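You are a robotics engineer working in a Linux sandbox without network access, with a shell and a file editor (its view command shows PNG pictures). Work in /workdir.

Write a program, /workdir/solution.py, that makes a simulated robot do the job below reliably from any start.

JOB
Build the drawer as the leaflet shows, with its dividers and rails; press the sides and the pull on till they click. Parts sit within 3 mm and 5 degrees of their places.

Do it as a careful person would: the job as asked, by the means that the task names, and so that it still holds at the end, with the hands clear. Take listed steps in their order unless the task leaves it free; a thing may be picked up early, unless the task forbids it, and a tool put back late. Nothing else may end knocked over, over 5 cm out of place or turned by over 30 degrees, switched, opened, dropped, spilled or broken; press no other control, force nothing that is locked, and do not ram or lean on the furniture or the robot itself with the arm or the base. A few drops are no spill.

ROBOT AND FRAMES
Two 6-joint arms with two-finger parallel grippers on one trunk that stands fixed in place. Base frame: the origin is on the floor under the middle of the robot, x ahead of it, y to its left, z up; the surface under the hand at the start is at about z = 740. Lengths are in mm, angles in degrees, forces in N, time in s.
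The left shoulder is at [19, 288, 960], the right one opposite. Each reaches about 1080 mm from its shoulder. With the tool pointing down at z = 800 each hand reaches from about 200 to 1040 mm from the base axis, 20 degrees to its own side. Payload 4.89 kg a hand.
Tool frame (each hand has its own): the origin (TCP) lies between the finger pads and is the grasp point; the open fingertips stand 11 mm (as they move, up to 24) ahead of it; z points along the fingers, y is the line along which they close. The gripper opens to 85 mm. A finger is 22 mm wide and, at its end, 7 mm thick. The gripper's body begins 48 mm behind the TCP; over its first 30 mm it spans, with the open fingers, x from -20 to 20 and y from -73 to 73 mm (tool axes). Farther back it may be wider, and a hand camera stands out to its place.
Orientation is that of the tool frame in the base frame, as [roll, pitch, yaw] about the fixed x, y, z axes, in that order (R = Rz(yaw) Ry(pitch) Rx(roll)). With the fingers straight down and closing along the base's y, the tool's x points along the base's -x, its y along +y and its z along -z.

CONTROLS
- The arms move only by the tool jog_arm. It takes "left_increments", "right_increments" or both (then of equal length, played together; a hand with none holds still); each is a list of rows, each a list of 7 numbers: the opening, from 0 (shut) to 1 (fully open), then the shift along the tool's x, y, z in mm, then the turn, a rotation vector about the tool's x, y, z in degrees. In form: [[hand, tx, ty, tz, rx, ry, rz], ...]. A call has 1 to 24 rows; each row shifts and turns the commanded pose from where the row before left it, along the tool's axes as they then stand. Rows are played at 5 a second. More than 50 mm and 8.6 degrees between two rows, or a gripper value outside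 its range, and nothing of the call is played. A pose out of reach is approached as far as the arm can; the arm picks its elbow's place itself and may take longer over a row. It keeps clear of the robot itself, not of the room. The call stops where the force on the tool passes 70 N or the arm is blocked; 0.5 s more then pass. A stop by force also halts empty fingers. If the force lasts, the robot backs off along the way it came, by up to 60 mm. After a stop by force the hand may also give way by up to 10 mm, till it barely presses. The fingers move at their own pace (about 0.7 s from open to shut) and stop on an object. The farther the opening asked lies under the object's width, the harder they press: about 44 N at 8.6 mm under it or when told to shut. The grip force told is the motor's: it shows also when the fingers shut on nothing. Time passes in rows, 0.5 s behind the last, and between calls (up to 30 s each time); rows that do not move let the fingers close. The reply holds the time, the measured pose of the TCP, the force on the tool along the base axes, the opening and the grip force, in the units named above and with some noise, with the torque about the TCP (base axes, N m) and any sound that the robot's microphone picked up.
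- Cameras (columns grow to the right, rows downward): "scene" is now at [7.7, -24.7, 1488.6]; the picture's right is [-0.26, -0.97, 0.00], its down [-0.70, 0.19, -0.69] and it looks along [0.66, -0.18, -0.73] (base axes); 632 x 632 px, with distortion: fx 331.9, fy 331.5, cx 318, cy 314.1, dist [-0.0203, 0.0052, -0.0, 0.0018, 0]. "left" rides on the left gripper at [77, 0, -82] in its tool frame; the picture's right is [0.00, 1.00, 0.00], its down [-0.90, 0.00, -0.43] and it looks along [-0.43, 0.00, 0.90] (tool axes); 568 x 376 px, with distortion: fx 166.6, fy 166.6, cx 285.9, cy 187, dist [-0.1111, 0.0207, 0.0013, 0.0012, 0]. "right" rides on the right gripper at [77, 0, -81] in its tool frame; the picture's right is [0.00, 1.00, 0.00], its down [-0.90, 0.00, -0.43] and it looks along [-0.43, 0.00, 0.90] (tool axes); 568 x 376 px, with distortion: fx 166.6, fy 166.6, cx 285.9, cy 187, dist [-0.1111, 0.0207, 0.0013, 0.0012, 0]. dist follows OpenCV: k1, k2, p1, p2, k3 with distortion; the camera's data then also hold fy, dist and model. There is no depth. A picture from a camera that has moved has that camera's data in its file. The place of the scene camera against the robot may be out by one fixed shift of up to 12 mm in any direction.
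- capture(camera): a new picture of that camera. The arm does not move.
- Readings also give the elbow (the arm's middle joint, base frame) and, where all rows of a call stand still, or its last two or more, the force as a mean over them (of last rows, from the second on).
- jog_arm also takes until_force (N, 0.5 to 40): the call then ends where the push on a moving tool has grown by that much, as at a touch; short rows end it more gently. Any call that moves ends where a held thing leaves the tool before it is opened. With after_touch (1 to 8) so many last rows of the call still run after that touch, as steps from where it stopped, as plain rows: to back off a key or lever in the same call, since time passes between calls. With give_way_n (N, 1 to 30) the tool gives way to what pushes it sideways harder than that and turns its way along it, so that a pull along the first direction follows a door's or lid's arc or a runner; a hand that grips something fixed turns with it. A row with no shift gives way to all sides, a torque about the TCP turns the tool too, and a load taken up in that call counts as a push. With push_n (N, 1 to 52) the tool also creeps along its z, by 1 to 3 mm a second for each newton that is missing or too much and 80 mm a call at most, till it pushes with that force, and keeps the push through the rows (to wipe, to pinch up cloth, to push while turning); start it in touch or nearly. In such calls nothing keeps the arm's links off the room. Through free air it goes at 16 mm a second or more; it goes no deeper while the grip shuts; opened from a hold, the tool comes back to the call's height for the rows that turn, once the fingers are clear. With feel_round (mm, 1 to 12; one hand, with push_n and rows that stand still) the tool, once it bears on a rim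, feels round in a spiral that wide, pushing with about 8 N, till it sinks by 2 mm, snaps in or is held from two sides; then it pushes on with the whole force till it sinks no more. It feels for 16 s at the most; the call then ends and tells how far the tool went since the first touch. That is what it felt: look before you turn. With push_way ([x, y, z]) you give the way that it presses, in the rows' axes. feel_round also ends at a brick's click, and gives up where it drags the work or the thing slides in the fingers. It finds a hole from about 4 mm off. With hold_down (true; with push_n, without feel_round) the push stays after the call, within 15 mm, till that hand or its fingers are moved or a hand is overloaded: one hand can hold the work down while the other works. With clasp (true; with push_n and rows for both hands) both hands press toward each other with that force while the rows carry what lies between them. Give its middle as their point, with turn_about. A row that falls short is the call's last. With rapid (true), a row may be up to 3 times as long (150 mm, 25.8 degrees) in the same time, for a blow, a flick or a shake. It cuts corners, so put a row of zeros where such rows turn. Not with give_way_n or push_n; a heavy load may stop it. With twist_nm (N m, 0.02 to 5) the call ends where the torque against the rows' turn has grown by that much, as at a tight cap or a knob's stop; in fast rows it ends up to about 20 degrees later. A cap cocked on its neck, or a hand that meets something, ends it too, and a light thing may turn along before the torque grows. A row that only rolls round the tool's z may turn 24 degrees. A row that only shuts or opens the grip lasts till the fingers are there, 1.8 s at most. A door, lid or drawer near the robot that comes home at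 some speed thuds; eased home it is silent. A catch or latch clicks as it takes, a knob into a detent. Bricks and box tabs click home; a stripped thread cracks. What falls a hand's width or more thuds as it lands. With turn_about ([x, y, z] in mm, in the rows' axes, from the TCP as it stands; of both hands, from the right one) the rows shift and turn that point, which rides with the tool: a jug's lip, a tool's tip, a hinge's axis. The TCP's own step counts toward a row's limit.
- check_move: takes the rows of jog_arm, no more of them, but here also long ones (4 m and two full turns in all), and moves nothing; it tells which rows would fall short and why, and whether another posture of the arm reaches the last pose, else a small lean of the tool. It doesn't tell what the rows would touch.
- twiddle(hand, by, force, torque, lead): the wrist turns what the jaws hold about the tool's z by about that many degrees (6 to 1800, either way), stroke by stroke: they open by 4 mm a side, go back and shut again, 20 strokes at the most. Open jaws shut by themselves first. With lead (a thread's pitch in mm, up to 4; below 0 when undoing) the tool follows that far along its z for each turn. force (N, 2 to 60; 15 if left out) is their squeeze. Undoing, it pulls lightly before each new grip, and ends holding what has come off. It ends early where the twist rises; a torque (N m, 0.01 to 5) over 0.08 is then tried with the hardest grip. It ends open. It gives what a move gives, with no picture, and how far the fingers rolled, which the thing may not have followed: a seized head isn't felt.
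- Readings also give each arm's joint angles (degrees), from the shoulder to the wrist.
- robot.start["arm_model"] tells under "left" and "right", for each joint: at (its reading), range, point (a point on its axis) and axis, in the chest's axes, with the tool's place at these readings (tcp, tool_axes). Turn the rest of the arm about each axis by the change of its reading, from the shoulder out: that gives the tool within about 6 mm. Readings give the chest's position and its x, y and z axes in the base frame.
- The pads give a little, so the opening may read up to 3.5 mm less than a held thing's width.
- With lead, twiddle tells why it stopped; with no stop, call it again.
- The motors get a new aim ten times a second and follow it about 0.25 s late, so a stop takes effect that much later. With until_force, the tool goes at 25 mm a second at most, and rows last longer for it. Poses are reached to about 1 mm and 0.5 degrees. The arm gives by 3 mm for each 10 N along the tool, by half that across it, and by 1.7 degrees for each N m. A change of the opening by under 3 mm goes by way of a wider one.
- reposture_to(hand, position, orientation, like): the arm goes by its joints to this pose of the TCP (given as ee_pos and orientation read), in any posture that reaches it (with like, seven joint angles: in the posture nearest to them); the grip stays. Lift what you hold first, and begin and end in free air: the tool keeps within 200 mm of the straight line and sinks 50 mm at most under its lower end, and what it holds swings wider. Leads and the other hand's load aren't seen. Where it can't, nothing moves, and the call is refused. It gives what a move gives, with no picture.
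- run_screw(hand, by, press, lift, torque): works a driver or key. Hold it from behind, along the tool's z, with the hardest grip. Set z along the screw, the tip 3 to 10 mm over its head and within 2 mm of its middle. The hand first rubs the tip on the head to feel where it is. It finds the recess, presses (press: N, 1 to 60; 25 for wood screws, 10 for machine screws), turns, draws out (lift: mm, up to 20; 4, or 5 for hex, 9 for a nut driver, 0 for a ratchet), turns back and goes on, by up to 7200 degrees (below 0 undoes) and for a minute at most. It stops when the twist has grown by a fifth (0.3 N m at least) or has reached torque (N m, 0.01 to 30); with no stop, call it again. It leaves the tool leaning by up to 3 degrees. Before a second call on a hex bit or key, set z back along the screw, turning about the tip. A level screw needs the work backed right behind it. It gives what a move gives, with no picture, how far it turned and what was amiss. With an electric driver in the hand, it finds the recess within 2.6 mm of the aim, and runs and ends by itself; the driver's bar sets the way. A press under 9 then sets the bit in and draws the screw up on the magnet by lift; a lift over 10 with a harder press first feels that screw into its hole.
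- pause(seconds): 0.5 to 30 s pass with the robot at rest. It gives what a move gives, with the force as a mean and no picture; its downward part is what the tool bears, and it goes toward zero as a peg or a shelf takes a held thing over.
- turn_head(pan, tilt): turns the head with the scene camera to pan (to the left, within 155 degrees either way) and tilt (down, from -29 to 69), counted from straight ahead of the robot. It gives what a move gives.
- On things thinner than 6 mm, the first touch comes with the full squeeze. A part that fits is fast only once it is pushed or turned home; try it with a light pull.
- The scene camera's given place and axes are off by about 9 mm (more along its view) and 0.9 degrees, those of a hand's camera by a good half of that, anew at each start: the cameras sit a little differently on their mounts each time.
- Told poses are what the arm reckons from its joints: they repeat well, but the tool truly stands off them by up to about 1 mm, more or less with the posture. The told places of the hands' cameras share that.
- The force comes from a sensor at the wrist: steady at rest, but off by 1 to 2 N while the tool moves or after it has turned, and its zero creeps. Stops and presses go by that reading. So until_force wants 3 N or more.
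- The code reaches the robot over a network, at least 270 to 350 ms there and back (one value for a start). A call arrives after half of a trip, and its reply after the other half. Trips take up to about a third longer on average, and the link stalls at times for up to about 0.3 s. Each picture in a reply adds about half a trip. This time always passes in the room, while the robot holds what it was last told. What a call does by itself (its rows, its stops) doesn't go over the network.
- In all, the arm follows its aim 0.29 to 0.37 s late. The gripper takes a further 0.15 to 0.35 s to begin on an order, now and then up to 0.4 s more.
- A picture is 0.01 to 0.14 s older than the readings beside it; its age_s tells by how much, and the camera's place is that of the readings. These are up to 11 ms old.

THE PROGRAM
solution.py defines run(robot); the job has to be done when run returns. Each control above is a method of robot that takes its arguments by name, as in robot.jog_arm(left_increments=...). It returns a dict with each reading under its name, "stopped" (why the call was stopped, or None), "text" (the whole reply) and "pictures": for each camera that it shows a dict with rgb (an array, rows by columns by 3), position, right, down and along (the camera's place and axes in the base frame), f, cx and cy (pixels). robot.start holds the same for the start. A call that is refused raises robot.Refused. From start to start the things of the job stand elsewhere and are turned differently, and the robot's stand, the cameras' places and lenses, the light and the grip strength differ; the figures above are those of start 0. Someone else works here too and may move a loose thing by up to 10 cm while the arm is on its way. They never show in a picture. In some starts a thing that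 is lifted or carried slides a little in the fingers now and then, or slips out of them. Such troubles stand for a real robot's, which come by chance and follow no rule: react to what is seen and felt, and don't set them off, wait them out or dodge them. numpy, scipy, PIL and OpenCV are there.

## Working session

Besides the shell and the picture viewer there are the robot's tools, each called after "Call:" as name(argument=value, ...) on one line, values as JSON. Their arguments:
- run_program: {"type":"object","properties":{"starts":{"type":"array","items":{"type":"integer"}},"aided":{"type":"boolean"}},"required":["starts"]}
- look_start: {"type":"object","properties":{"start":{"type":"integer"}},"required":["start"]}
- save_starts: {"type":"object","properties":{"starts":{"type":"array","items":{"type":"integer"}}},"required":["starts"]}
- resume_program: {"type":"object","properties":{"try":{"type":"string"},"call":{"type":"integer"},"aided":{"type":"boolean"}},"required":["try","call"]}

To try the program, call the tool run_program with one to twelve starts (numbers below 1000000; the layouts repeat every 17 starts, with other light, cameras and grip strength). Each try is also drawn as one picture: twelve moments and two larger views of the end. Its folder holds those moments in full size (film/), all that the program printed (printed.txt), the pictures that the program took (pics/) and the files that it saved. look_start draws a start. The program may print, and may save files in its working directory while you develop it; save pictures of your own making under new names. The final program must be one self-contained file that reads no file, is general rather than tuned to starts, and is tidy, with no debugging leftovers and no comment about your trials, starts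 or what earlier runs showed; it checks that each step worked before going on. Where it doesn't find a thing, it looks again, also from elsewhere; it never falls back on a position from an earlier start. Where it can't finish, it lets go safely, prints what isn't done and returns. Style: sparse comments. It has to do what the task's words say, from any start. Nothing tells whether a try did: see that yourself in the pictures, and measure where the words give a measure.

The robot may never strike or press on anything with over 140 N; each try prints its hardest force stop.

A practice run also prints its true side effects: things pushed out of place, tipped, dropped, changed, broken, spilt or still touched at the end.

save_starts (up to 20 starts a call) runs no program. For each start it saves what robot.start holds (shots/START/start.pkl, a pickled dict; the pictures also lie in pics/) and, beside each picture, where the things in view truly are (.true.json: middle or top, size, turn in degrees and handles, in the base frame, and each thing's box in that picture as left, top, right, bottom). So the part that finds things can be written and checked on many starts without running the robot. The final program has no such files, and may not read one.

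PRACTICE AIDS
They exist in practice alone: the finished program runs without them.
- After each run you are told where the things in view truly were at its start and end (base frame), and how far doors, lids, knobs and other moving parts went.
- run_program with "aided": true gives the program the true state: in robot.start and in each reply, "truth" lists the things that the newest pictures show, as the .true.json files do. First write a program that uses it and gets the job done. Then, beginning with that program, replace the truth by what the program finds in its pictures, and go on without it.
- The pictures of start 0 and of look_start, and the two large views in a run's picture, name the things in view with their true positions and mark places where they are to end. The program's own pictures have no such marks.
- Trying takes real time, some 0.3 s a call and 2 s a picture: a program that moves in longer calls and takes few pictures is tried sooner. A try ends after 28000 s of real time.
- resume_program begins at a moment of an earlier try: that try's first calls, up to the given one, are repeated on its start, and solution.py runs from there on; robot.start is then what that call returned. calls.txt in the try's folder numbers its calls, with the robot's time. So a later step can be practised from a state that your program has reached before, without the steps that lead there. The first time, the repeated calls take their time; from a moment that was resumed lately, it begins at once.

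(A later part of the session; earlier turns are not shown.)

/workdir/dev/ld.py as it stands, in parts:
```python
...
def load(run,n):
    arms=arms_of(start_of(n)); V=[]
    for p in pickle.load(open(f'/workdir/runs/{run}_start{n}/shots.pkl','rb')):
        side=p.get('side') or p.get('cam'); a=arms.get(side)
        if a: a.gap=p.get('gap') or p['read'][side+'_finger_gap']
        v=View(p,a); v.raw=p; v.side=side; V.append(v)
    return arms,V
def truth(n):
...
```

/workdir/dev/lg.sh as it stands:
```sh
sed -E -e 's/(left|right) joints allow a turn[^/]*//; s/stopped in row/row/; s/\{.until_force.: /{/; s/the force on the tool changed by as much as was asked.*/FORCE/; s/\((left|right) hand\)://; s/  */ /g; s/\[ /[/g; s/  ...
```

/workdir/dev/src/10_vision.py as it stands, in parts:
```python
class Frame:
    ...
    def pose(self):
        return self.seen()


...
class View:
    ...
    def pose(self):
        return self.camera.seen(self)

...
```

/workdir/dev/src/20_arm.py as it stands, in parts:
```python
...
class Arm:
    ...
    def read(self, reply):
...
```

```bash
cd /workdir && grep -c "there False" runs/01[345]*/log.txt | grep -v ":0"; grep -c "^survey" runs/01[345]*/log.txt | grep -v ":1"; cat > /tmp/a.py <<'E'
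exec(open('/workdir/dev/ld.py').read())
for n in (0,1,3,4,5,6,7,8,9,11):
    S=pickle.load(open(f'/workdir/runs/014_start{n}/states.pkl','rb')); S=S[min(S)]; T=truth(n)
    print(n,[round(min([np.linalg.norm(t.pose.p-r[1]) for t in T if t.kind.name==r[0]] or [-1])) for r in S['loose']])
E
python3 /tmp/a.py; for n in 8 9 11; do sh dev/lg.sh 015_start$n 170 | grep -E "STEP|line" | sed -E 's/STEP (.{5}).*/\n\1/; s/.* s ([0-9. ]*) held.*off \[([^ ]*) ([^ ]*) ([^ ]*) .*/\4/' | tr '\n' ' '; echo; done; sh dev/lg.sh 015_start11 170 | grep -E "STEP|line" | sed -n '/STEP front/,$p' | cut -c1-160
```

```text
runs/015_start11/log.txt:1
runs/013_start5/log.txt:0
runs/015_start11/log.txt:2
0 [2, 2, 1, 1, 1, 1, 1, 1, 2, 2, 1]
1 [1, 1, 2, 1, 2, 2, 2, 1, 1, 2, 2]
3 [1, 1, 2, 1, 1, 1, 1, 1, 1, 1, 1]
4 [2, 2, 0, 1, 1, 0, 1, 0, 1, 2, 1]
5 [1, 1, 1, 1, 0, 0, 0, 1, 2, 2, 1]
6 [1, 1, 1, 1, 1, 1, 1, 0, 0, 1, 1]
7 [1, 2, 1, 2, 1, 1, 1, 1, 1, 1, 1]
8 [2, 2, 1, 1, 1, 1, 1, 1, 2, 1, 1]
9 [1, 1, 2, 0, 1, 1, 0, 0, 0, 1, 0]
11 [0, 0, 2, 2, 1, 1, 2, 2, 1, 0, 1]
 left  42.2 20.5 6.1 0.6  right 38.7 20.2 6.1 -0.4  back  103.8 82.3 71.6 83.6 71.9 83.6 70.4 -2.3  cross 105.5 82.1 71.3 83.1 72.3 82.3 71.3 -0.6  cross 105. 82.9 70.2 -0.2  long  130.1 108.3 94.5 55.1 24.6 -0.3  long  128.8 108.5 95. 47.5 23.7 -0.1  front 119.5 96.4 84.2 67.6 -1.3  rail  62.2 41.8 27.9 9.4 0.2  rail  62.3 41. 28.3 8.9 -1.  pull  47.8 23.8 11.4 0.5 
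 left  42.2 20.2 6.9 -0.1  right 42. 19.9 6.6 1.2  back  103.6 83.3 70.6 -1.8  cross 104.6 82.2 71.5 82.6 70.9 81.9 71.5 0.9  cross 104.7 82.8 70.9 -0.8  long  130.9 108.3 94.6 55.1 24.9 -0.1  long  130.5 107.9 94.6 56.4 68.3 54.4 25.5 -0.1  front 117.8 97.2 84.3 67.9 -1.8  rail  63.2 41.8 27.7 9.5 0.4  rail  62.7 40.5 26.2 7.4 -1.3  pull  47.9 23.2 12. 0. 
 left  42.7 19.8 6.8 0.2  right 42. 20.1 5.5 -0.9  back  104.8 83.1 70.2 0.9  cross 105.1 83.4 69.7 0.6  cross 106.3 83.3 70. -0.2  long  130.5 108.2 95.3 55. 24.2 -0.2  long  131.6 107.5 95.1 55.8 24.6 0.2  front 118.8 96.9 82.9 67.6 -0.1  rail  63.5 41.3 27.8 8.4 0.2  rail  62.9 41.2 26.9 7.4 -0.6  pull  47.6 24.1 11.2 0.6 
STEP front call 302
 line #132 D [724.4 346.2 34.5] s 0.70 0.66 0.47 0.71 held [10.1 1. 3.7] 33.1 off [0. 1.1 118.8 0. 0.8 -0.3] true dz -0.1 h 2/4.0
 line #134 D [724.3 346.3 34.5] s 0.69 0.64 0.57 0.76 held [9.3 1. 3.6] 32.6 off [-0.5 -0.5 96.9 0.2 -0.4 0.1] true dz 0.7 h 2/2.0
 line #136 D [724. 346.9 34.4] s 0.70 0.61 0.56 0.74 held [9. 1.1 3.9] 32.6 off [-1.4 0.1 82.9 -0.2 -0.5 0.3] true dz -0.1 h 2/2.4
 line #138 D [724.1 347. 34.4] s 0.70 0.58 0.37 0.72 held [9.3 1.1 4.9] 32.9 off [-0.1 -0.8 67.6 0.1 0.7 0.2] true dz -1.0 h 1/3.9
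 line #140 D [724.3 346.4 34.4] s 0.68 0.70 0.45 0.72 held [9.3 0.8 4.9] 33.3 off [0.6 0.5 -0.1 0.1 0.4 0.1] true dz -0.2 h 0/2.2
STEP rail call 342
 line #148 D [725.5 346.9 34.6] s 0.72 0.79 0.53 0.70 held [9.3 0.1 -7.4] -0.2 off [-0.8 -0.7 63.5 -0.1 0.1 0.3] true dz -0.5 h 1/0.5
 line #150 D [725.5 346.9 34.6] s 0.72 0.78 0.53 0.66 held [9.3 -0. -7.4] -0.1 off [0.1 0.9 41.3 -0.1 0.2 0.2] true dz -0.3 h 1/0.8
 line #152 D [725.8 346.9 34.6] s 0.70 0.78 0.52 0.64 held [9.3 0. -7.4] -0.1 off [-0.2 -0.3 27.8 -0. -0.4 -0.2] true dz -0.8 h 2/1.5
 line #154 D [725.6 347.1 34.5] s 0.67 0.75 0.53 0.71 held [9.5 0.1 -7.6] -0.2 off [-0.2 -0.3 8.4 -0. -0. 0.2] true dz -0.4 h 0/0.0
 line #156 D [725.8 347. 34.5] s 0.67 0.76 0.55 0.71 held [8.7 0.3 -7.7] -0.4 off [0.5 -0.1 0.2 -0.1 -0.2 0.2] true dz -0.2 h 0/0.7
STEP rail call 380
 line #164 D [724.8 347.4 34.5] s 0.66 0.70 0.52 0.66 held [0.6 -0.1 -12.] 23.9 off [0.9 0. 62.9 0.1 0.1 0.1] true dz 0.1 h 0/0.4
 line #166 D [724.7 347.4 34.6] s 0.64 0.69 0.55 0.67 held [0.7 -0.3 -11.9] 23.8 off [-0.2 0.2 41.2 -0. 0.1 -0.] true dz -0.2 h 0/0.4
 line #168 D [724.7 347.5 34.6] s 0.64 0.68 0.51 0.68 held [0.8 -0.3 -12.2] 23.7 off [-0.1 -0.1 26.9 -0. -0.1 -0.1] true dz 0.1 h 0/0.2
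 line #170 D [724.6 347.3 34.6] s 0.62 0.69 0.51 0.71 held [0.7 -0.4 -12.5] 23.7 off [0.6 0.7 7.4 0.2 -0. -0.1] true dz 0.6 h 0/0.2
 line #172 D [724.4 347.4 34.6] s 0.62 0.70 0.53 0.73 held [0.8 -0.5 -12.1] 23.8 off [-0.2 0.8 -0.6 -0. -0.1 -0.1] true dz 0.6 h 0/0.3
STEP pull call 419
 line #191 D [724.6 346.3 34.4] s 0.69 0.73 0.51 0.53 held [-0.4 0.9 -10.5] 24.7 off [0.1 1.6 47.6 -1.3 0.5 0.1] true dz -1.0 h 0/1.0
 line #193 D [724.6 346.4 34.4] s 0.67 0.72 0.51 0.58 held [-0.2 1. -10.8] 24.6 off [0.1 0.3 24.1 -0.1 -0.3 0.4] true dz -0.4 h 2/0.7
 line #195 D [724.6 346.7 34.4] s 0.66 0.71 0.55 0.68 held [-0.1 1.1 -10.9] 24.6 off [-0.3 -0.1 11.2 0.4 0.1 -0.] true dz -0.5 h 1/0.3
 line #197 D [724.8 346.9 34.5] s 0.66 0.68 0.56 0.64 held [0. 1. -10.9] 24.9 off [0.3 0.1 0.6 -0.2 0.3 -0.1] true dz -0.9 h 0/0.6
```

```bash
cd /workdir; ls; ls dev dev/src runs; wc dev/src/*; cat dev/mk.sh; cat dev/src/00_head.py dev/src/10_vision.py
```

```text
__pycache__
dev
pics
runs
shots
solution.py
start0
view
dev:
cal0.py
cam.py
ed.py
ex1.py
ex2.py
ld.py
lg.sh
lib0.py
m1.py
mk.sh
src
t1.py
t2.py
t3.py
t4.py
t5.py
t6.py
t7.py
trace.py
v0.py

dev/src:
00_head.py
10_vision.py
15_parts.py
20_arm.py
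30_plan.py
40_job.py
90_dev.py

runs:
002_start2
003_start0
004_start0
005_start0
006_start0
007_start0
008_start0
009_start0
010_start0
010_start1
010_start2
010_start3
010_start4
010_start5
010_start6
010_start7
010_start8
011_start0
012_start0
013_start0
013_start3
013_start5
014_start0
014_start1
014_start11
014_start3
014_start4
014_start5
014_start6
014_start7
014_start8
014_start9
015_start1
015_start11
015_start4
015_start5
015_start8
015_start9
   66   170  1526 dev/src/00_head.py
  254  1708 13177 dev/src/10_vision.py
  152   989  6999 dev/src/15_parts.py
  172   978  8306 dev/src/20_arm.py
   90   694  4801 dev/src/30_plan.py
  257  1289 11767 dev/src/40_job.py
   74   552  4780 dev/src/90_dev.py
 1065  6380 51356 total
cd /workdir
if [ "$1" = final ]; then cat dev/src/[0-8]*.py > solution.py; else cat dev/src/[0-9]*.py > solution.py; fi
python3 -m py_compile solution.py && wc -l solution.py
"""Builds the drawer of the leaflet: sides, back, dividers, front, rails, pull."""
import functools
import itertools
import re
from dataclasses import dataclass

import cv2
import numpy as np
from scipy.spatial.transform import Rotation

TABLE = 740.0
UP = np.array([0.0, 0.0, 1.0])
DOWN = np.diag([-1.0, 1.0, -1.0])


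class Trouble(Exception):
    pass


def turn(degrees):
    return Rotation.from_rotvec(np.array(degrees, float), degrees=True).as_matrix()


def turn_of(matrix):
    return Rotation.from_matrix(matrix).as_rotvec(degrees=True)


def wrap(degrees):
    return (degrees + 180.0) % 360.0 - 180.0


def unit(v):
    return v / np.linalg.norm(v, axis=-1, keepdims=True)


class Pose:
    def __init__(self, p=(0, 0, 0), R=np.eye(3)):
        self.p, self.R = np.array(p, float), R

    @staticmethod
    def flat(x, y, z, yaw):
        return Pose((x, y, z), turn((0, 0, yaw)))

    def __mul__(self, other):
        return Pose(self(other.p), self.R @ other.R)

    def __call__(self, points):
        return np.asarray(points, float) @ self.R.T + self.p

    def inv(self):
        return Pose(-self.p @ self.R, self.R.T)

    def shifted(self, by):
        return Pose(self.p + by, self.R)

    def raised(self, by):
        return self.shifted(UP * by)

    def toward(self, other, share):
        return Pose(self.p + share * (other.p - self.p), self.R @ turn(share * turn_of(self.R.T @ other.R)))

    @property
    def yaw(self):
        return float(np.degrees(np.arctan2(self.R[1, 0], self.R[0, 0])))




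class Frame:
    """A pose that a fit may adjust, given in its parent: the room (None), a frame, or one of a view's two hands."""
    LOOKING, HOLDING = "hand", "holder"

    def __init__(self, local, parent=None):
        self.local, self.parent = local, parent

    def chain(self, view=None):
        parent = getattr(view, self.parent) if isinstance(self.parent, str) else self.parent
        links = parent.chain(view) if parent else []
        return links + [(self, links[-1][1] * self.local if links else self.local)]

    def seen(self, view=None):
        return self.chain(view)[-1][1]

    @property
    def pose(self):
        return self.seen()


class Shape:
    """Solid boxes, boxes cut out of them and flat marks, each as (x0, x1, y0, y1, z0, z1).

    The origin is the middle of the top face of the first box, x runs along its length."""

    def __init__(self, solids, cuts=(), marks=()):
        self.boxes = np.sort(np.array(solids, float).reshape(-1, 3, 2))
        self.size = np.diff(self.boxes[0]).ravel()
        cuts = np.sort(np.array(cuts, float).reshape(-1, 3, 2))
        marks = np.sort(np.array(marks, float).reshape(-1, 3, 2))
        samples = []
        for box in [*self.boxes, *cuts, *marks]:
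            for axis in range(3):
                length = box[axis, 1] - box[axis, 0]
                if length < 3:
                    continue
                margin = min(3.0, length * 0.4)
                spots = np.linspace(box[axis, 0] + margin, box[axis, 1] - margin, int(np.clip(length / 4, 3, 40)))
                i, j = (axis + 1) % 3, (axis + 2) % 3
                for a, b in itertools.product(set(box[i]), set(box[j])):
                    rows = np.zeros((len(spots), 4, 3))
                    rows[:, 0, axis], rows[:, 0, i], rows[:, 0, j] = spots, a, b
                    rows[:, 1, axis] = min(2.0, length * 0.2)
                    rows[:, 2, i], rows[:, 3, j] = box[i].sum() - 2 * a, box[j].sum() - 2 * b
                    samples.append(rows)
        samples = np.concatenate(samples)
        filled = lambda p: within(p, self.boxes) & ~within(p, cuts)
        a, b = (0.05 * np.sign(samples[:, k]) for k in (2, 3))
        quarters = sum(filled(samples[:, 0] + s * a + t * b).astype(int) for s in (1, -1) for t in (1, -1))
        samples = samples[(quarters % 2 == 1) | ~a.any(1) | ~b.any(1)]
        self.points, self.tangents, self.faces = samples[:, 0], samples[:, 1], samples[:, 2:]


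def within(points, boxes, margin=0.0):
    p = points[:, None]
    return ((p > boxes[..., 0] - margin) & (p < boxes[..., 1] + margin)).all(2).any(1)


def hidden(points, eye, things, view):
    """Tells for each point whether one of the things lies between it and the eye."""
    result = np.zeros(len(points), bool)
    for thing in things:
        back = thing.seen(view).inv()
        start = back(eye)
        rays = back(points) - start
        rays[np.abs(rays) < 1e-9] = 1e-9
        cuts = (thing.shape.boxes + [0.15, -0.15] - start[:, None]) / rays[:, None, :, None]
        enter, leave = cuts.min(3).max(2), cuts.max(3).min(2)
        result |= ((enter < leave) & (enter < 1) & (leave > 0)).any(1)
    return result


def sample(image, uv, method=cv2.INTER_LINEAR):
    flat = uv.reshape(-1, 2).astype("f4")
    padded = np.resize(flat, (-(-len(flat) // 1024) or 1, 1024, 2))
    values = cv2.remap(image, padded, None, method, borderMode=cv2.BORDER_REPLICATE)
    return values.reshape(-1, *image.shape[2:])[:len(flat)].reshape(uv.shape[:-1] + image.shape[2:])


class View:
    def __init__(self, picture, arm=None):
        told = told_pose(picture)
        self.hand = self.holder = Frame(told * arm.mount.inv() if arm else told)
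        self.tool = self.hand.local
        self.camera = arm.camera if arm else self.hand
        self.gap = arm.gap if arm else None
        self.focus = np.array([picture["f"], picture["fy"]])
        self.centre = np.array([picture["cx"], picture["cy"]])
        self.dist = picture["dist"]
        self.screens = []
        self.rgb = cv2.GaussianBlur(picture["rgb"].astype("f4"), (0, 0), 0.6)
        self.log = np.log(self.rgb + 25)

    @property
    def pose(self):
        return self.camera.seen(self)

    def project(self, points):
        c = self.pose.inv()(points)
        depth = np.maximum(c[..., 2], 0.4 * np.linalg.norm(c, axis=-1) + 1e-6)
        x, y = c[..., 0] / depth, c[..., 1] / depth
        k1, k2, p1, p2, k3 = self.dist
        r = x * x + y * y
        s = 1 + r * (k1 + r * (k2 + r * k3))
        bent = np.stack([x * s + 2 * p1 * x * y + p2 * (r + 2 * x * x),
                         y * s + p1 * (r + 2 * y * y) + 2 * p2 * x * y], -1)
        return np.where((depth > c[..., 2])[..., None], -99.0, bent * self.focus + self.centre)

    def shows(self, uv):
        height, width = self.rgb.shape[:2]
        u, v = uv[..., 0], uv[..., 1]
        inside = (u > 3) & (u < width - 4) & (v > 3) & (v < height - 4)
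        if self.gap is None:
            return inside
        off, low = np.abs(u - self.centre[0]), v - self.centre[1] - 10
        fingers = (low > 0) & (off < 0.75 * self.gap + 32 + 1.45 * low)
        between = (off < 0.74 * self.gap - 8) & (low < 98)
        return inside & (between | ~fingers)

    def colours(self, points, things=()):
        uv = self.project(points)
        return sample(self.rgb, uv[self.shows(uv) & ~hidden(points, self.pose.p, things, self)])

    def outline(self, thing, things):
        """The thing's edge points that this view can tell apart, with their pixels and normals."""
        pose, shape, eye = thing.seen(self), thing.shape, self.pose.p
        points, tangents = pose(shape.points), shape.tangents @ pose.R.T
        uv = self.project(points)
        along = self.project(points + tangents) - uv
        normals = unit(along[:, ::-1] * [1, -1] + 1e-9)
        keep = self.shows(uv) & (np.linalg.norm(along, axis=1) > 0.25)
        for face, other in ((0, 1), (1, 0)):
            across = shape.faces[:, face] @ pose.R.T
            width = np.abs(((self.project(points + across / 20) - uv) * normals).sum(1)) * 20
            facing = ((shape.faces[:, other] @ pose.R.T) * (eye - points)).sum(1) < 0
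            keep &= ~(facing & (width < 2.0))
        keep[keep] = ~hidden(points[keep], eye, {thing, *things, *self.screens}, self)
        return points[keep], uv[keep], along[keep], normals[keep]

    def edges(self, uv, along, normals, reach):
        """Offset (pixels) and clearness of the likeliest edge across each point."""
        steps = np.arange(-np.ceil(reach) - 1, np.ceil(reach) + 1.1, 0.5)
        line = uv[:, None] + steps[:, None] * normals[:, None]
        profile = sum(sample(self.rgb, line + k * along[:, None], cv2.INTER_CUBIC) for k in (-1, 0, 1)) / 3
        slope = np.linalg.norm(profile[:, 2:] - profile[:, :-2], axis=2)
        before, peak, after = slope[:, :-2], slope[:, 1:-1], slope[:, 2:]
        offsets = steps[2:-2] + 0.25 * (before - after) / np.minimum(before - 2 * peak + after, -1e-6)
        noise = 3.0 + 0.03 * profile[:, 2:-2].mean(2) + 0.2 * slope.max(1, keepdims=True)
        clear = np.where((peak >= before) & (peak > after), peak ** 2 / (peak ** 2 + noise ** 2), 0.0)
        best = np.arange(len(uv)), np.argmax(clear / (1 + (1.5 * offsets / reach) ** 2), 1)
        return np.clip(offsets[best], -9, 9), clear[best]


def told_pose(picture):
    axes = np.stack([picture[name] for name in ("right", "down", "along")], 1)
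    return Pose(picture["position"], Rotation.from_matrix(axes).as_matrix())


def fit(views, things, free, others=(), reaches=(3.0, 2.0, 1.5, 1.0), priors=None):
    """Adjusts the free frames ({frame: six spreads in mm and degrees}) till the things' edges meet the pictures'."""
    frames = list(free)
    priors = {frame: (priors or {}).get(frame, frame.local) for frame in frames}
    stiffness = np.concatenate([1 / np.maximum(free[frame], 1e-3) ** 2 for frame in frames])
    for reach in reaches:
        found = []
        for view, thing in itertools.product(views, things):
            points, uv, along, normals = view.outline(thing, [*things, *others])
            if len(points):
                offsets, clear = view.edges(uv, along, normals, reach)
                found.append((view, thing, thing.seen(view).inv()(points), uv + offsets[:, None] * normals, normals, clear))
        for _ in range(3):
            drift = [priors[frame].inv() * frame.local for frame in frames]
            matrix = np.diag(stiffness)
            vector = -stiffness * np.concatenate([np.r_[d.p, turn_of(d.R)] for d in drift])
            for view, thing, local, edge, normals, clear in found:
                points = thing.seen(view)(local)
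                moved = view.project(points[:, None] + np.vstack([np.zeros(3), 0.1 * np.eye(3)]))
                across = ((moved - edge[:, None]) * normals[:, None]).sum(2)
                miss, slope = across[:, 0], (across[:, 1:] - across[:, :1]) / 0.1
                rows = np.zeros((len(points), 6 * len(frames)))
                for sign, links in ((1, thing.chain(view)), (-1, view.camera.chain(view))):
                    for frame, pose in links:
                        if frame in free:
                            k = 6 * frames.index(frame)
                            rows[:, k:k + 3] += sign * slope @ pose.R
                            rows[:, k + 3:k + 6] += sign * np.radians(np.cross(points - pose.p, slope)) @ pose.R
                weight = clear / (1 + (2.0 * miss / reach) ** 2) ** 2
                matrix += rows.T @ (rows * weight[:, None])
                vector -= rows.T @ (weight * miss)
            for frame, step in zip(frames, np.linalg.solve(matrix, vector).reshape(-1, 6)):
                frame.local = frame.local * Pose(step[:3], turn(step[3:]))


def agreement(views, thing, others=(), reach=1.5):
    """For each visible edge point of the thing, how well the pictures bear it out (0 to 1)."""
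    scores = [np.zeros(0)]
    for view in views:
        points, uv, along, normals = view.outline(thing, others)
        if len(points):
            offsets, clear = view.edges(uv, along, normals, reach)
            scores.append(clear * np.exp(-1.75 * (offsets / reach) ** 2))
    return np.concatenate(scores)


def support(views, thing, others=(), reach=1.5):
    scores = agreement(views, thing, others, reach)
    return scores.sum() / (len(scores) + 10)


def edge_field(views, frame, xs, ys):
    """The edges that the views show on a plane, as double-angle vectors averaged over the views."""
    coarse = frame(np.stack([*np.meshgrid(xs[::4], ys[::4]), np.zeros((len(ys[::4]), len(xs[::4])))], -1))
    index = np.stack(np.meshgrid(np.arange(len(xs)), np.arange(len(ys))), -1).astype("f4") / 4
    spread = lambda values: cv2.remap(values.astype("f4"), index, None, cv2.INTER_LINEAR, borderMode=cv2.BORDER_REPLICATE)
    field, total = 0.0, 0.0
    for view in views:
        uv = view.project(coarse)
        shown = cv2.erode(view.shows(uv).astype("u1"), np.ones((3, 3)))
        weight = spread(shown * np.maximum(unit(view.pose.p - coarse)[..., 2], 0) ** 3)
        flat = cv2.remap(view.log, spread(uv), None, cv2.INTER_CUBIC)
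        gx, gy = (cv2.Sobel(flat, cv2.CV_32F, *order, scale=0.125) for order in ((1, 0), (0, 1)))
        xx, yy, xy = (cv2.transform(a * b, np.ones((1, 3))) for a, b in ((gx, gx), (gy, gy), (gx, gy)))
        field = field + weight * (xx - yy + 2j * xy) / (cv2.dilate(xx + yy, np.ones((3, 3))) + 0.002)
        total = total + weight
    return field / (total + 0.15 * total.max() + 1e-6)


def outlines(views, area, half, z, size, count, cell=2.0):
    """Poses of level rectangles of this size at height z that the views agree on, best first."""
    xs, ys = (np.arange(-h, h + 1, cell) for h in half)
    frame = Pose((*area.p[:2], z), area.R)
    field = edge_field(views, frame, xs, ys)
    best, best_yaw = np.full(field.shape, -1.0), np.zeros(field.shape)
    radius = int(np.hypot(size[0], size[1]) / 2 / cell) + 2
    x, y = np.meshgrid(*[np.arange(-radius, radius + 1, dtype="f4") * cell] * 2)
    for yaw in np.linspace(0, np.pi, int(1.6 * radius), endpoint=False):
        a = np.abs(x * np.cos(yaw) + y * np.sin(yaw)) - size[0] / 2
        b = np.abs(y * np.cos(yaw) - x * np.sin(yaw)) - size[1] / 2
        flanks, ends = np.maximum(1 - np.abs(b) / cell, 0) * (a < 0), np.maximum(1 - np.abs(a) / cell, 0) * (b < 0)
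        kernel = 0.25 * ends / ends.sum() - 0.75 * flanks / flanks.sum()
        score = cv2.filter2D((field * np.exp(-2j * yaw)).real.astype("f4"), -1, kernel.astype("f4"),
                             borderType=cv2.BORDER_CONSTANT)
        best_yaw[score > best] = yaw
        best = np.maximum(best, score)
    poses, grid = [], np.stack([*np.meshgrid(xs, ys), np.zeros(field.shape)], -1)
    for _ in range(count):
        row, column = np.unravel_index(best.argmax(), best.shape)
        local = Pose.flat(xs[column], ys[row], 0, np.degrees(best_yaw[row, column]))
        poses.append(frame * local)
        near = np.abs(local.inv()(grid))
        best[(near[..., 0] < 0.15 * size[0]) & (near[..., 1] < 6 + 0.15 * size[1])] = -1
    return poses
```

```bash
cd /workdir; cat dev/src/15_parts.py dev/src/20_arm.py
```

```text
def slab(length, width, height):
    return -length / 2, length / 2, -width / 2, width / 2, -height, 0


def around(x, half_x, y, half_y, z0, z1):
    return x - half_x, x + half_x, y - half_y, y + half_y, z0, z1


def row(xs, y=0.0, z=0.0):
    return np.array([(x, y, z) for x in xs], float)


def side_shape(inward):
    grooves = ((112.7, 13.0), (32.8, 9.0), (-51.2, 9.0), (-112.2, 5.0))
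    ribs = [around(x + s * (width + 3) / 2, 1.5, inward * 9.8, 2.8, -75, -0.3) for x, width in grooves for s in (1, -1)]
    return Shape([slab(250, 14, 75), *ribs], marks=[around(-87.6, 15.3, 0, 6, 0, 0)])


def front_shape():
    brackets = [box for s in (1, -1) for box in (
        (s * 105.5, s * 120.3, 21.0, 24.6, -119.3, -44), (s * 85, s * 105.5, 9, 10.7, -109.5, -44),
        (s * 105.5, s * 108.5, 9, 21.0, -109.5, -44), around(s * 100, 8.6, 13.8, 4.8, -37.3, -19.7))]
    return Shape([slab(300, 18, 134), *brackets], [around(x, 5.6, 13.8, 4.8, -34, -19.7) for x in (-100, 100)])


@dataclass(eq=False)
class Kind:
    """patches: points, each set with its colour against the bottom's grey (brightness, redness, blueness).
    mark: how far from the middle the first edge across the top lies. slack: how far off centre it may be held."""
    name: str
    shape: Shape
    patches: list
    mark: float = 0.0
    slack: float = 0.0
    either_way: bool = False
    flat: bool = False

    @property
    def tops(self):
        return [TABLE + self.shape.size[2] + floor for floor in ((0,) if self.flat else (RACK_FLOOR, 0))]


RACK_FLOOR = 9.0
MIDDLE = row((-60, -25, 0, 25, 60))
STEEL, BLUE = (0.58, 0, 0.04), (0.62, -0.22, 0.15)
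BENCH = Kind("table", Shape([slab(1200, 680, 25)]), [])
BOTTOM = Kind("bottom", Shape([slab(270, 250, 16), *(around(x, 2, y, 8, 0, 12) for x in (-128, 128) for y in (-88, 70))]),
              [], flat=True)
LABEL = np.concatenate([row(range(-30, 31, 10), y) for y in (-110, -104, -98)])
LEFT = Kind("left side", side_shape(-1), [(MIDDLE, STEEL), (row((-97, -78)), (0.38, 1.0, 0.05))], 60, 20)
RIGHT = Kind("right side", side_shape(1), [(MIDDLE, STEEL), (row((-97, -78)), (0.62, -0.31, 0.41))], 60, 20)
BACK = Kind("back", Shape([slab(241, 12, 100)], [around(x, 5.5, -3, 3, -14, 0) for x in (-100, 100)]),
            [(MIDDLE, (1.27, 0, 0))], 120.5, 40)
CROSS = Kind("cross divider", Shape([slab(241, 8, 60)], [around(x, 4.5, 0, 4, -30, 0) for x in (-40, 40)]),
             [(MIDDLE, (0.81, 0.24, -0.37))], 120.5, 70, either_way=True)
LONG = Kind("long divider", Shape([slab(228, 8, 60)], [around(x, 4.5, 0, 4, -60, -30) for x in (-42, 42)]),
            [(MIDDLE, (1.05, 0.08, -0.17))], 114, 70, either_way=True)
FRONT = Kind("front", front_shape(), [(MIDDLE, (0.97, 0.07, -0.09))], 108, 20)
RAIL = Kind("rail", Shape([slab(237, 10, 18)]),
            [(MIDDLE, (0.73, 0, 0)), (MIDDLE + (0, 16, -18), BLUE), (MIDDLE + (0, -16, -18), BLUE)], 118.5, 50,
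            either_way=True, flat=True)
PULL = Kind("pull", Shape([slab(120, 46, 19)]), [(row((-40, 0, 40)), (0.2, 0.05, 0))], 60, 0, flat=True)
HAND = Kind("hand", Shape([around(0, 45, 0, 45, -300, -80), around(0, 20, 0, 66, -88, -40), around(0, 19, 0, 42, -40, -15),
                           around(0, 12, 0, 26, -15, 24), around(83, 17, 0, 17, -114, -80)]), [])
PARTS = FRONT, BACK, LEFT, RIGHT, CROSS, LONG, PULL, RAIL
HALF_TURN = Pose.flat(0, 0, 0, 180)


@dataclass(eq=False)
class Step:
    """place: from the middle of the bottom's top, y toward the back. entries: heights above it where the part may catch."""
    kind: Kind
    place: Pose
    entries: tuple
    clicks: bool = False


LEAFLET = [
    Step(LEFT, Pose.flat(-128, 0, 75, 90), (12,), True),
    Step(RIGHT, Pose.flat(128, 0, 75, 90), (12,), True),
    Step(BACK, Pose.flat(0, 112.7, 100, 0), (75,)),
    Step(CROSS, Pose.flat(0, 32.8, 60, 0), (75,)),
    Step(CROSS, Pose.flat(0, -51.2, 60, 0), (75,)),
    Step(LONG, Pose.flat(-40, -9.2, 60, 90), (100, 60, 30)),
    Step(LONG, Pose.flat(40, -9.2, 60, 90), (100, 60, 30)),
    Step(FRONT, Pose.flat(0, -135, 119.3, 0), (89, 73)),
    Step(RAIL, Pose.flat(-100, -6.5, 104, 90), (33, 14)),
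    Step(RAIL, Pose.flat(100, -6.5, 104, 90), (33, 14)),
    Step(PULL, Pose.flat(0, -146.2, 121.8, 0), (16.5,), True),
]


class Thing(Frame):
    def __init__(self, kind, local, parent=None):
        super().__init__(local, parent)
        self.kind, self.shape = kind, kind.shape


def likeness(views, thing, others, grey, unseen=0.5):
    """How well the thing's colours suit its kind, from 0 to 1."""
    scores = []
    for points, (bright, red, blue) in thing.kind.patches:
        seen = np.concatenate([view.colours(thing.seen(view)(points), others) for view in views])
        if not len(seen):
            scores.append(unseen)
            continue
        r, g, b = np.log((np.median(seen, 0) + 4) / grey)
        light = g - np.log(bright)
        hue = np.hypot(r - g - red, b - g - blue) / (0.11 + 0.18 * np.hypot(red, blue))
        scores.append(np.exp(-0.5 * (hue ** 2 + max(light / 0.5, -light / 1.2) ** 2)))
    return min(scores)


def greenness(views, pose):
    """How green the spot is where a bottom at this pose would bear its label."""
    values = [0.0]
    for view in views:
        label, plain = view.colours(pose(LABEL)), view.colours(pose(MIDDLE))
        if len(label) and len(plain):
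            r, g, b = np.log((label + 10) / (np.median(plain, 0) + 10)).T
            values.append(np.percentile(np.minimum(g - r, g - b), 70))
    return np.percentile(values, 70) if len(views) > 1 else values[-1]


def overlap(thing, others, margin=1.0):
    """Tells whether the thing's footprint runs into another's."""
    for a, b in [pair for other in others for pair in ((thing, other), (other, thing))]:
        points = (b.pose.inv() * a.pose)(a.shape.points)
        if (np.abs(points[:, :2]) < b.shape.size[:2] / 2 - margin).all(1).any():
            return True
    return False


def find(kind, count, views, area, half, known, grey):
    """The things of this kind that the views show in the area, apart from the known ones."""
    found = []
    for z in kind.tops:
        for pose in outlines(views, area, half, z, kind.shape.size, 6 + 2 * count):
            ways = [Thing(kind, pose * Pose.flat(0, 0, 0, yaw)) for yaw in ((0,) if kind.either_way else (0, 180))]
            ways = [thing for thing in ways if not overlap(thing, known) and likeness(views, thing, known, grey) > 0.15]
            for thing in ways:
                fit(views, [thing], {thing: (5, 5, 0, 0, 0, 2)}, known, reaches=(2.0, 1.2))
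            if ways:
                thing = max(ways, key=lambda thing: (agreement(views, thing, known) - 0.3).sum())
                found.append((support(views, thing, known) * likeness(views, thing, known, grey) ** 0.3, thing))
    things = []
    for score, thing in sorted(found, key=lambda pair: -pair[0]):
        if score > 0.33 and len(things) < count and not overlap(thing, things):
            things.append(thing)
    return things
def aimed(p, yaw, lean=(0, 0)):
    """A tool pose pointing down, turned by yaw, its tip swung toward lean (degrees along x and y)."""
    return Pose(p, turn((lean[1], -lean[0], 0)) @ turn((0, 0, yaw)) @ DOWN)


def yaw_and_lean(pose):
    z = pose.R[:, 2]
    side = np.hypot(z[0], z[1])
    lean = z[:2] * np.degrees(np.arctan2(side, -z[2])) / max(side, 1e-9)
    return Pose(R=turn((-lean[1], lean[0], 0)) @ pose.R @ DOWN).yaw, lean


class Arm:
    def __init__(self, robot, side):
        self.robot, self.side = robot, side
        start = robot.start
        model = start["arm_model"][side]
        point = np.array(model["point"]) + start["chest position"]
        hinge = np.array(model["axis"][1])
        in_plane = lambda v: np.linalg.norm(v - hinge * (v @ hinge))
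        self.base = point[0]
        self.stretch = in_plane(point[3] - point[1]) + in_plane(point[4] - point[3])
        self.offset = (point[6] - point[0]) @ hinge
        self.wrist = np.hypot(*(point[6] - point[5])[:2])
        self.hand = point[5][2] - model["tcp"][2] - start["chest position"][2]
        self.opening, self.bench, self.sounds = 1.0, None, []
        self.read(start)
        self.mount = self.pose.inv() * told_pose(start["pictures"][side])
        self.camera = Frame(self.mount, Frame.LOOKING)
        self.aim = self.pose

    def read(self, reply):
        get = lambda name: reply[f"{self.side}_{name}"]
        self.reply = reply
        self.pose = Pose(get("ee_pos"), Rotation.from_euler("xyz", get("orientation"), degrees=True).as_matrix())
        self.force = np.array(get("force"), float)
        self.torque = np.array(get("wrist_torque"), float)
        self.gap = get("finger_gap")
        self.sounds += re.findall(r"\b(snap|pop)\b", reply["text"])

    def posture(self, pose):
        """Reach to spare (mm), bearing of the arm's plane, roll of the last joint and the forearm's end."""
        z = pose.R[:, 2]
        w = pose.p - self.hand * z - self.base
        bearing = np.arctan2(w[1], w[0]) - np.arcsin(np.clip(self.offset / np.hypot(w[0], w[1]), -1, 1))
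        hinge = np.array([-np.sin(bearing), np.cos(bearing), 0.0])
        out = unit(np.cross(z, hinge))
        forearm = w - self.offset * hinge - self.wrist * out
        roll = np.degrees(np.arctan2(-out @ pose.R[:, 1], -out @ pose.R[:, 0]))
        return self.stretch - np.linalg.norm(forearm), np.degrees(bearing), roll, self.base + forearm

    def room(self, pose):
        """How far the arm stays from the wall at the table's right end."""
        if self.bench is None:
            return np.inf
        points = np.array([self.posture(pose)[3], pose((0, 0, -self.hand)), pose((0, 0, -70)), pose(self.mount.p)])
        return (self.bench.pose.inv()(points)[:, 0] - (70, 60, 75, 35)).min() + BENCH.shape.size[0] / 2 + 20

    def shadow(self, pose):
        """Points along the arm as seen from above."""
        joints = np.array([self.base, self.posture(pose)[3], pose((0, 0, -self.hand)), pose.p, pose(self.mount.p)])[:, :2]
        return np.concatenate([np.linspace(a, b, 12) for a, b in zip(joints, joints[1:])])

    def strain(self, pose):
        """Grows as the pose nears the end of the reach, the wrist's stop or the wall; infinite beyond them."""
        spare, _, roll, _ = self.posture(pose)
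        room = self.room(pose)
        if spare < 8 or abs(roll) > 172 or room < 0 or np.hypot(*(pose.p - self.base)[:2]) < 280:
            return np.inf
        return 10 / spare + 2 / (173 - abs(roll)) + 10 / (room + 3)

    def drawn_in(self, pose, spare=20.0):
        """The pose shifted as little as it takes to be within reach and off the wall."""
        for _ in range(12):
            short, tight = spare - self.posture(pose)[0], 25 - self.room(pose)
            if short > 0:
                pose = pose.shifted(unit((self.base - pose.p) * [1, 1, 0]) * (short + 0.5))
            elif tight > 0:
                pose = pose.shifted(self.bench.pose.R[:, 0] * (tight + 0.5))
        return pose

    def leaned(self, pose, spare=8.0):
        """The pose leaned as little as it takes to be within reach."""
        axis = np.cross(unit((pose.p - self.base) * [1, 1, 0]), UP)
        for _ in range(50):
            if self.posture(pose)[0] >= spare:
                break
            pose = Pose(pose.p, turn(axis) @ pose.R)
        return pose

    def unwound(self, pose):
        yaw, lean = yaw_and_lean(pose)
        _, bearing, roll, _ = self.posture(pose)
        return np.r_[pose.p, bearing + roll + wrap(yaw - bearing - roll), lean]

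    def route(self, goals, step):
        """Poses from here through the goals, turning the way the wrist's stops allow."""
        poses, here = [], self.aim
        for goal in goals:
            a, b = self.unwound(here), self.unwound(goal)
            angle = abs(b[3] - a[3]) + np.linalg.norm(b[4:] - a[4:])
            n = int(max(1, np.ceil(np.linalg.norm(b[:3] - a[:3]) / step), np.ceil(angle / 7.5)))
            for k in range(1, n):
                v = a + (b - a) * k / n
                poses.append(self.leaned(aimed(v[:3], v[3], v[4:]), 4.0))
            poses.append(goal)
            here = goal
        return poses

    def play(self, poses, **options):
        """Plays the poses as rows; tells whether the arm got through them unstopped."""
        rows, here = [], self.aim
        for pose in poses:
            n = int(np.ceil(max(np.linalg.norm(pose.p - here.p) / 48, np.linalg.norm(turn_of(here.R.T @ pose.R)) / 8.4, 1)))
            between = [here.toward(pose, k / n) for k in range(1, n)]
            for there in between + [pose]:
                step = here.inv() * there
                rows.append(([float(v) for v in (self.opening, *step.p, *turn_of(step.R))], there))
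                here = there
        for i in range(0, len(rows), 24):
            batch = rows[i:i + 24]
            self.read(self.robot.jog_arm(**{f"{self.side}_increments": [r for r, _ in batch]}, **options))
            if self.reply["stopped"] or "out of reach" in self.reply["text"]:
                self.aim = self.pose
                return False
            self.aim = batch[-1][1]
        return True

    def go(self, *goals, step=40.0):
        for _ in range(2):
            done = self.play(self.route(goals, step) + [goals[-1]])
            self.aim = self.pose
            if self.reply["stopped"]:
                raise Trouble(f"the {self.side} arm was stopped: {self.reply['stopped']}")
            if done and np.linalg.norm(self.pose.p - goals[-1].p) < 5:
                return
            goals = goals[-1:]
        raise Trouble(f"the {self.side} arm does not get to {goals[-1].p.round()}")

    def travel(self, goal, height):
        """Up to the height if need be, across, and down to the goal."""
        ends = [self.leaned(pose.raised(height - pose.p[2])) if pose.p[2] < height - 2 else None for pose in (self.aim, goal)]
        self.go(*[pose for pose in ends if pose], goal)

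    def feel(self, goal, force, step=4.0):
        """Moves straight to the goal unless the hand meets this force; tells whether it got there."""
        here = self.aim
        n = int(np.ceil(np.linalg.norm(goal.p - here.p) / step)) or 1
        return self.play([here.toward(goal, k / n) for k in range(1, n + 1)], until_force=force)

    def stir(self, top, depth, radius, force):
        """Sinks from the top pose in small circles, so that an edge finds its slot."""
        angles = np.arange(int(depth / 0.22)) * np.pi / 4
        poses = [top.shifted((radius * np.cos(a), radius * np.sin(a), -depth * a / angles[-1])) for a in angles]
        return self.play(poses + [top.raised(-depth)], until_force=force)

    def grip(self, gap, rows=5):
        self.opening = float(np.clip(gap / 85.0, 0, 1))
        self.play([self.aim] * rows)

    def park(self):
        self.travel(aimed((self.base[0] + 310, self.base[1], TABLE + 330), 0), TABLE + 260)

    def look(self):
        view = View(self.robot.capture(camera=self.side)["pictures"][self.side], self)
        self.aim = self.pose = view.tool
        return view

    def look_from(self, eye, yaw, lean=(0, 0)):
        pose = aimed((0, 0, 0), yaw, lean)
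        self.travel(self.drawn_in(pose.shifted(eye - pose(self.mount.p))), TABLE + 190)
        return self.look()
```

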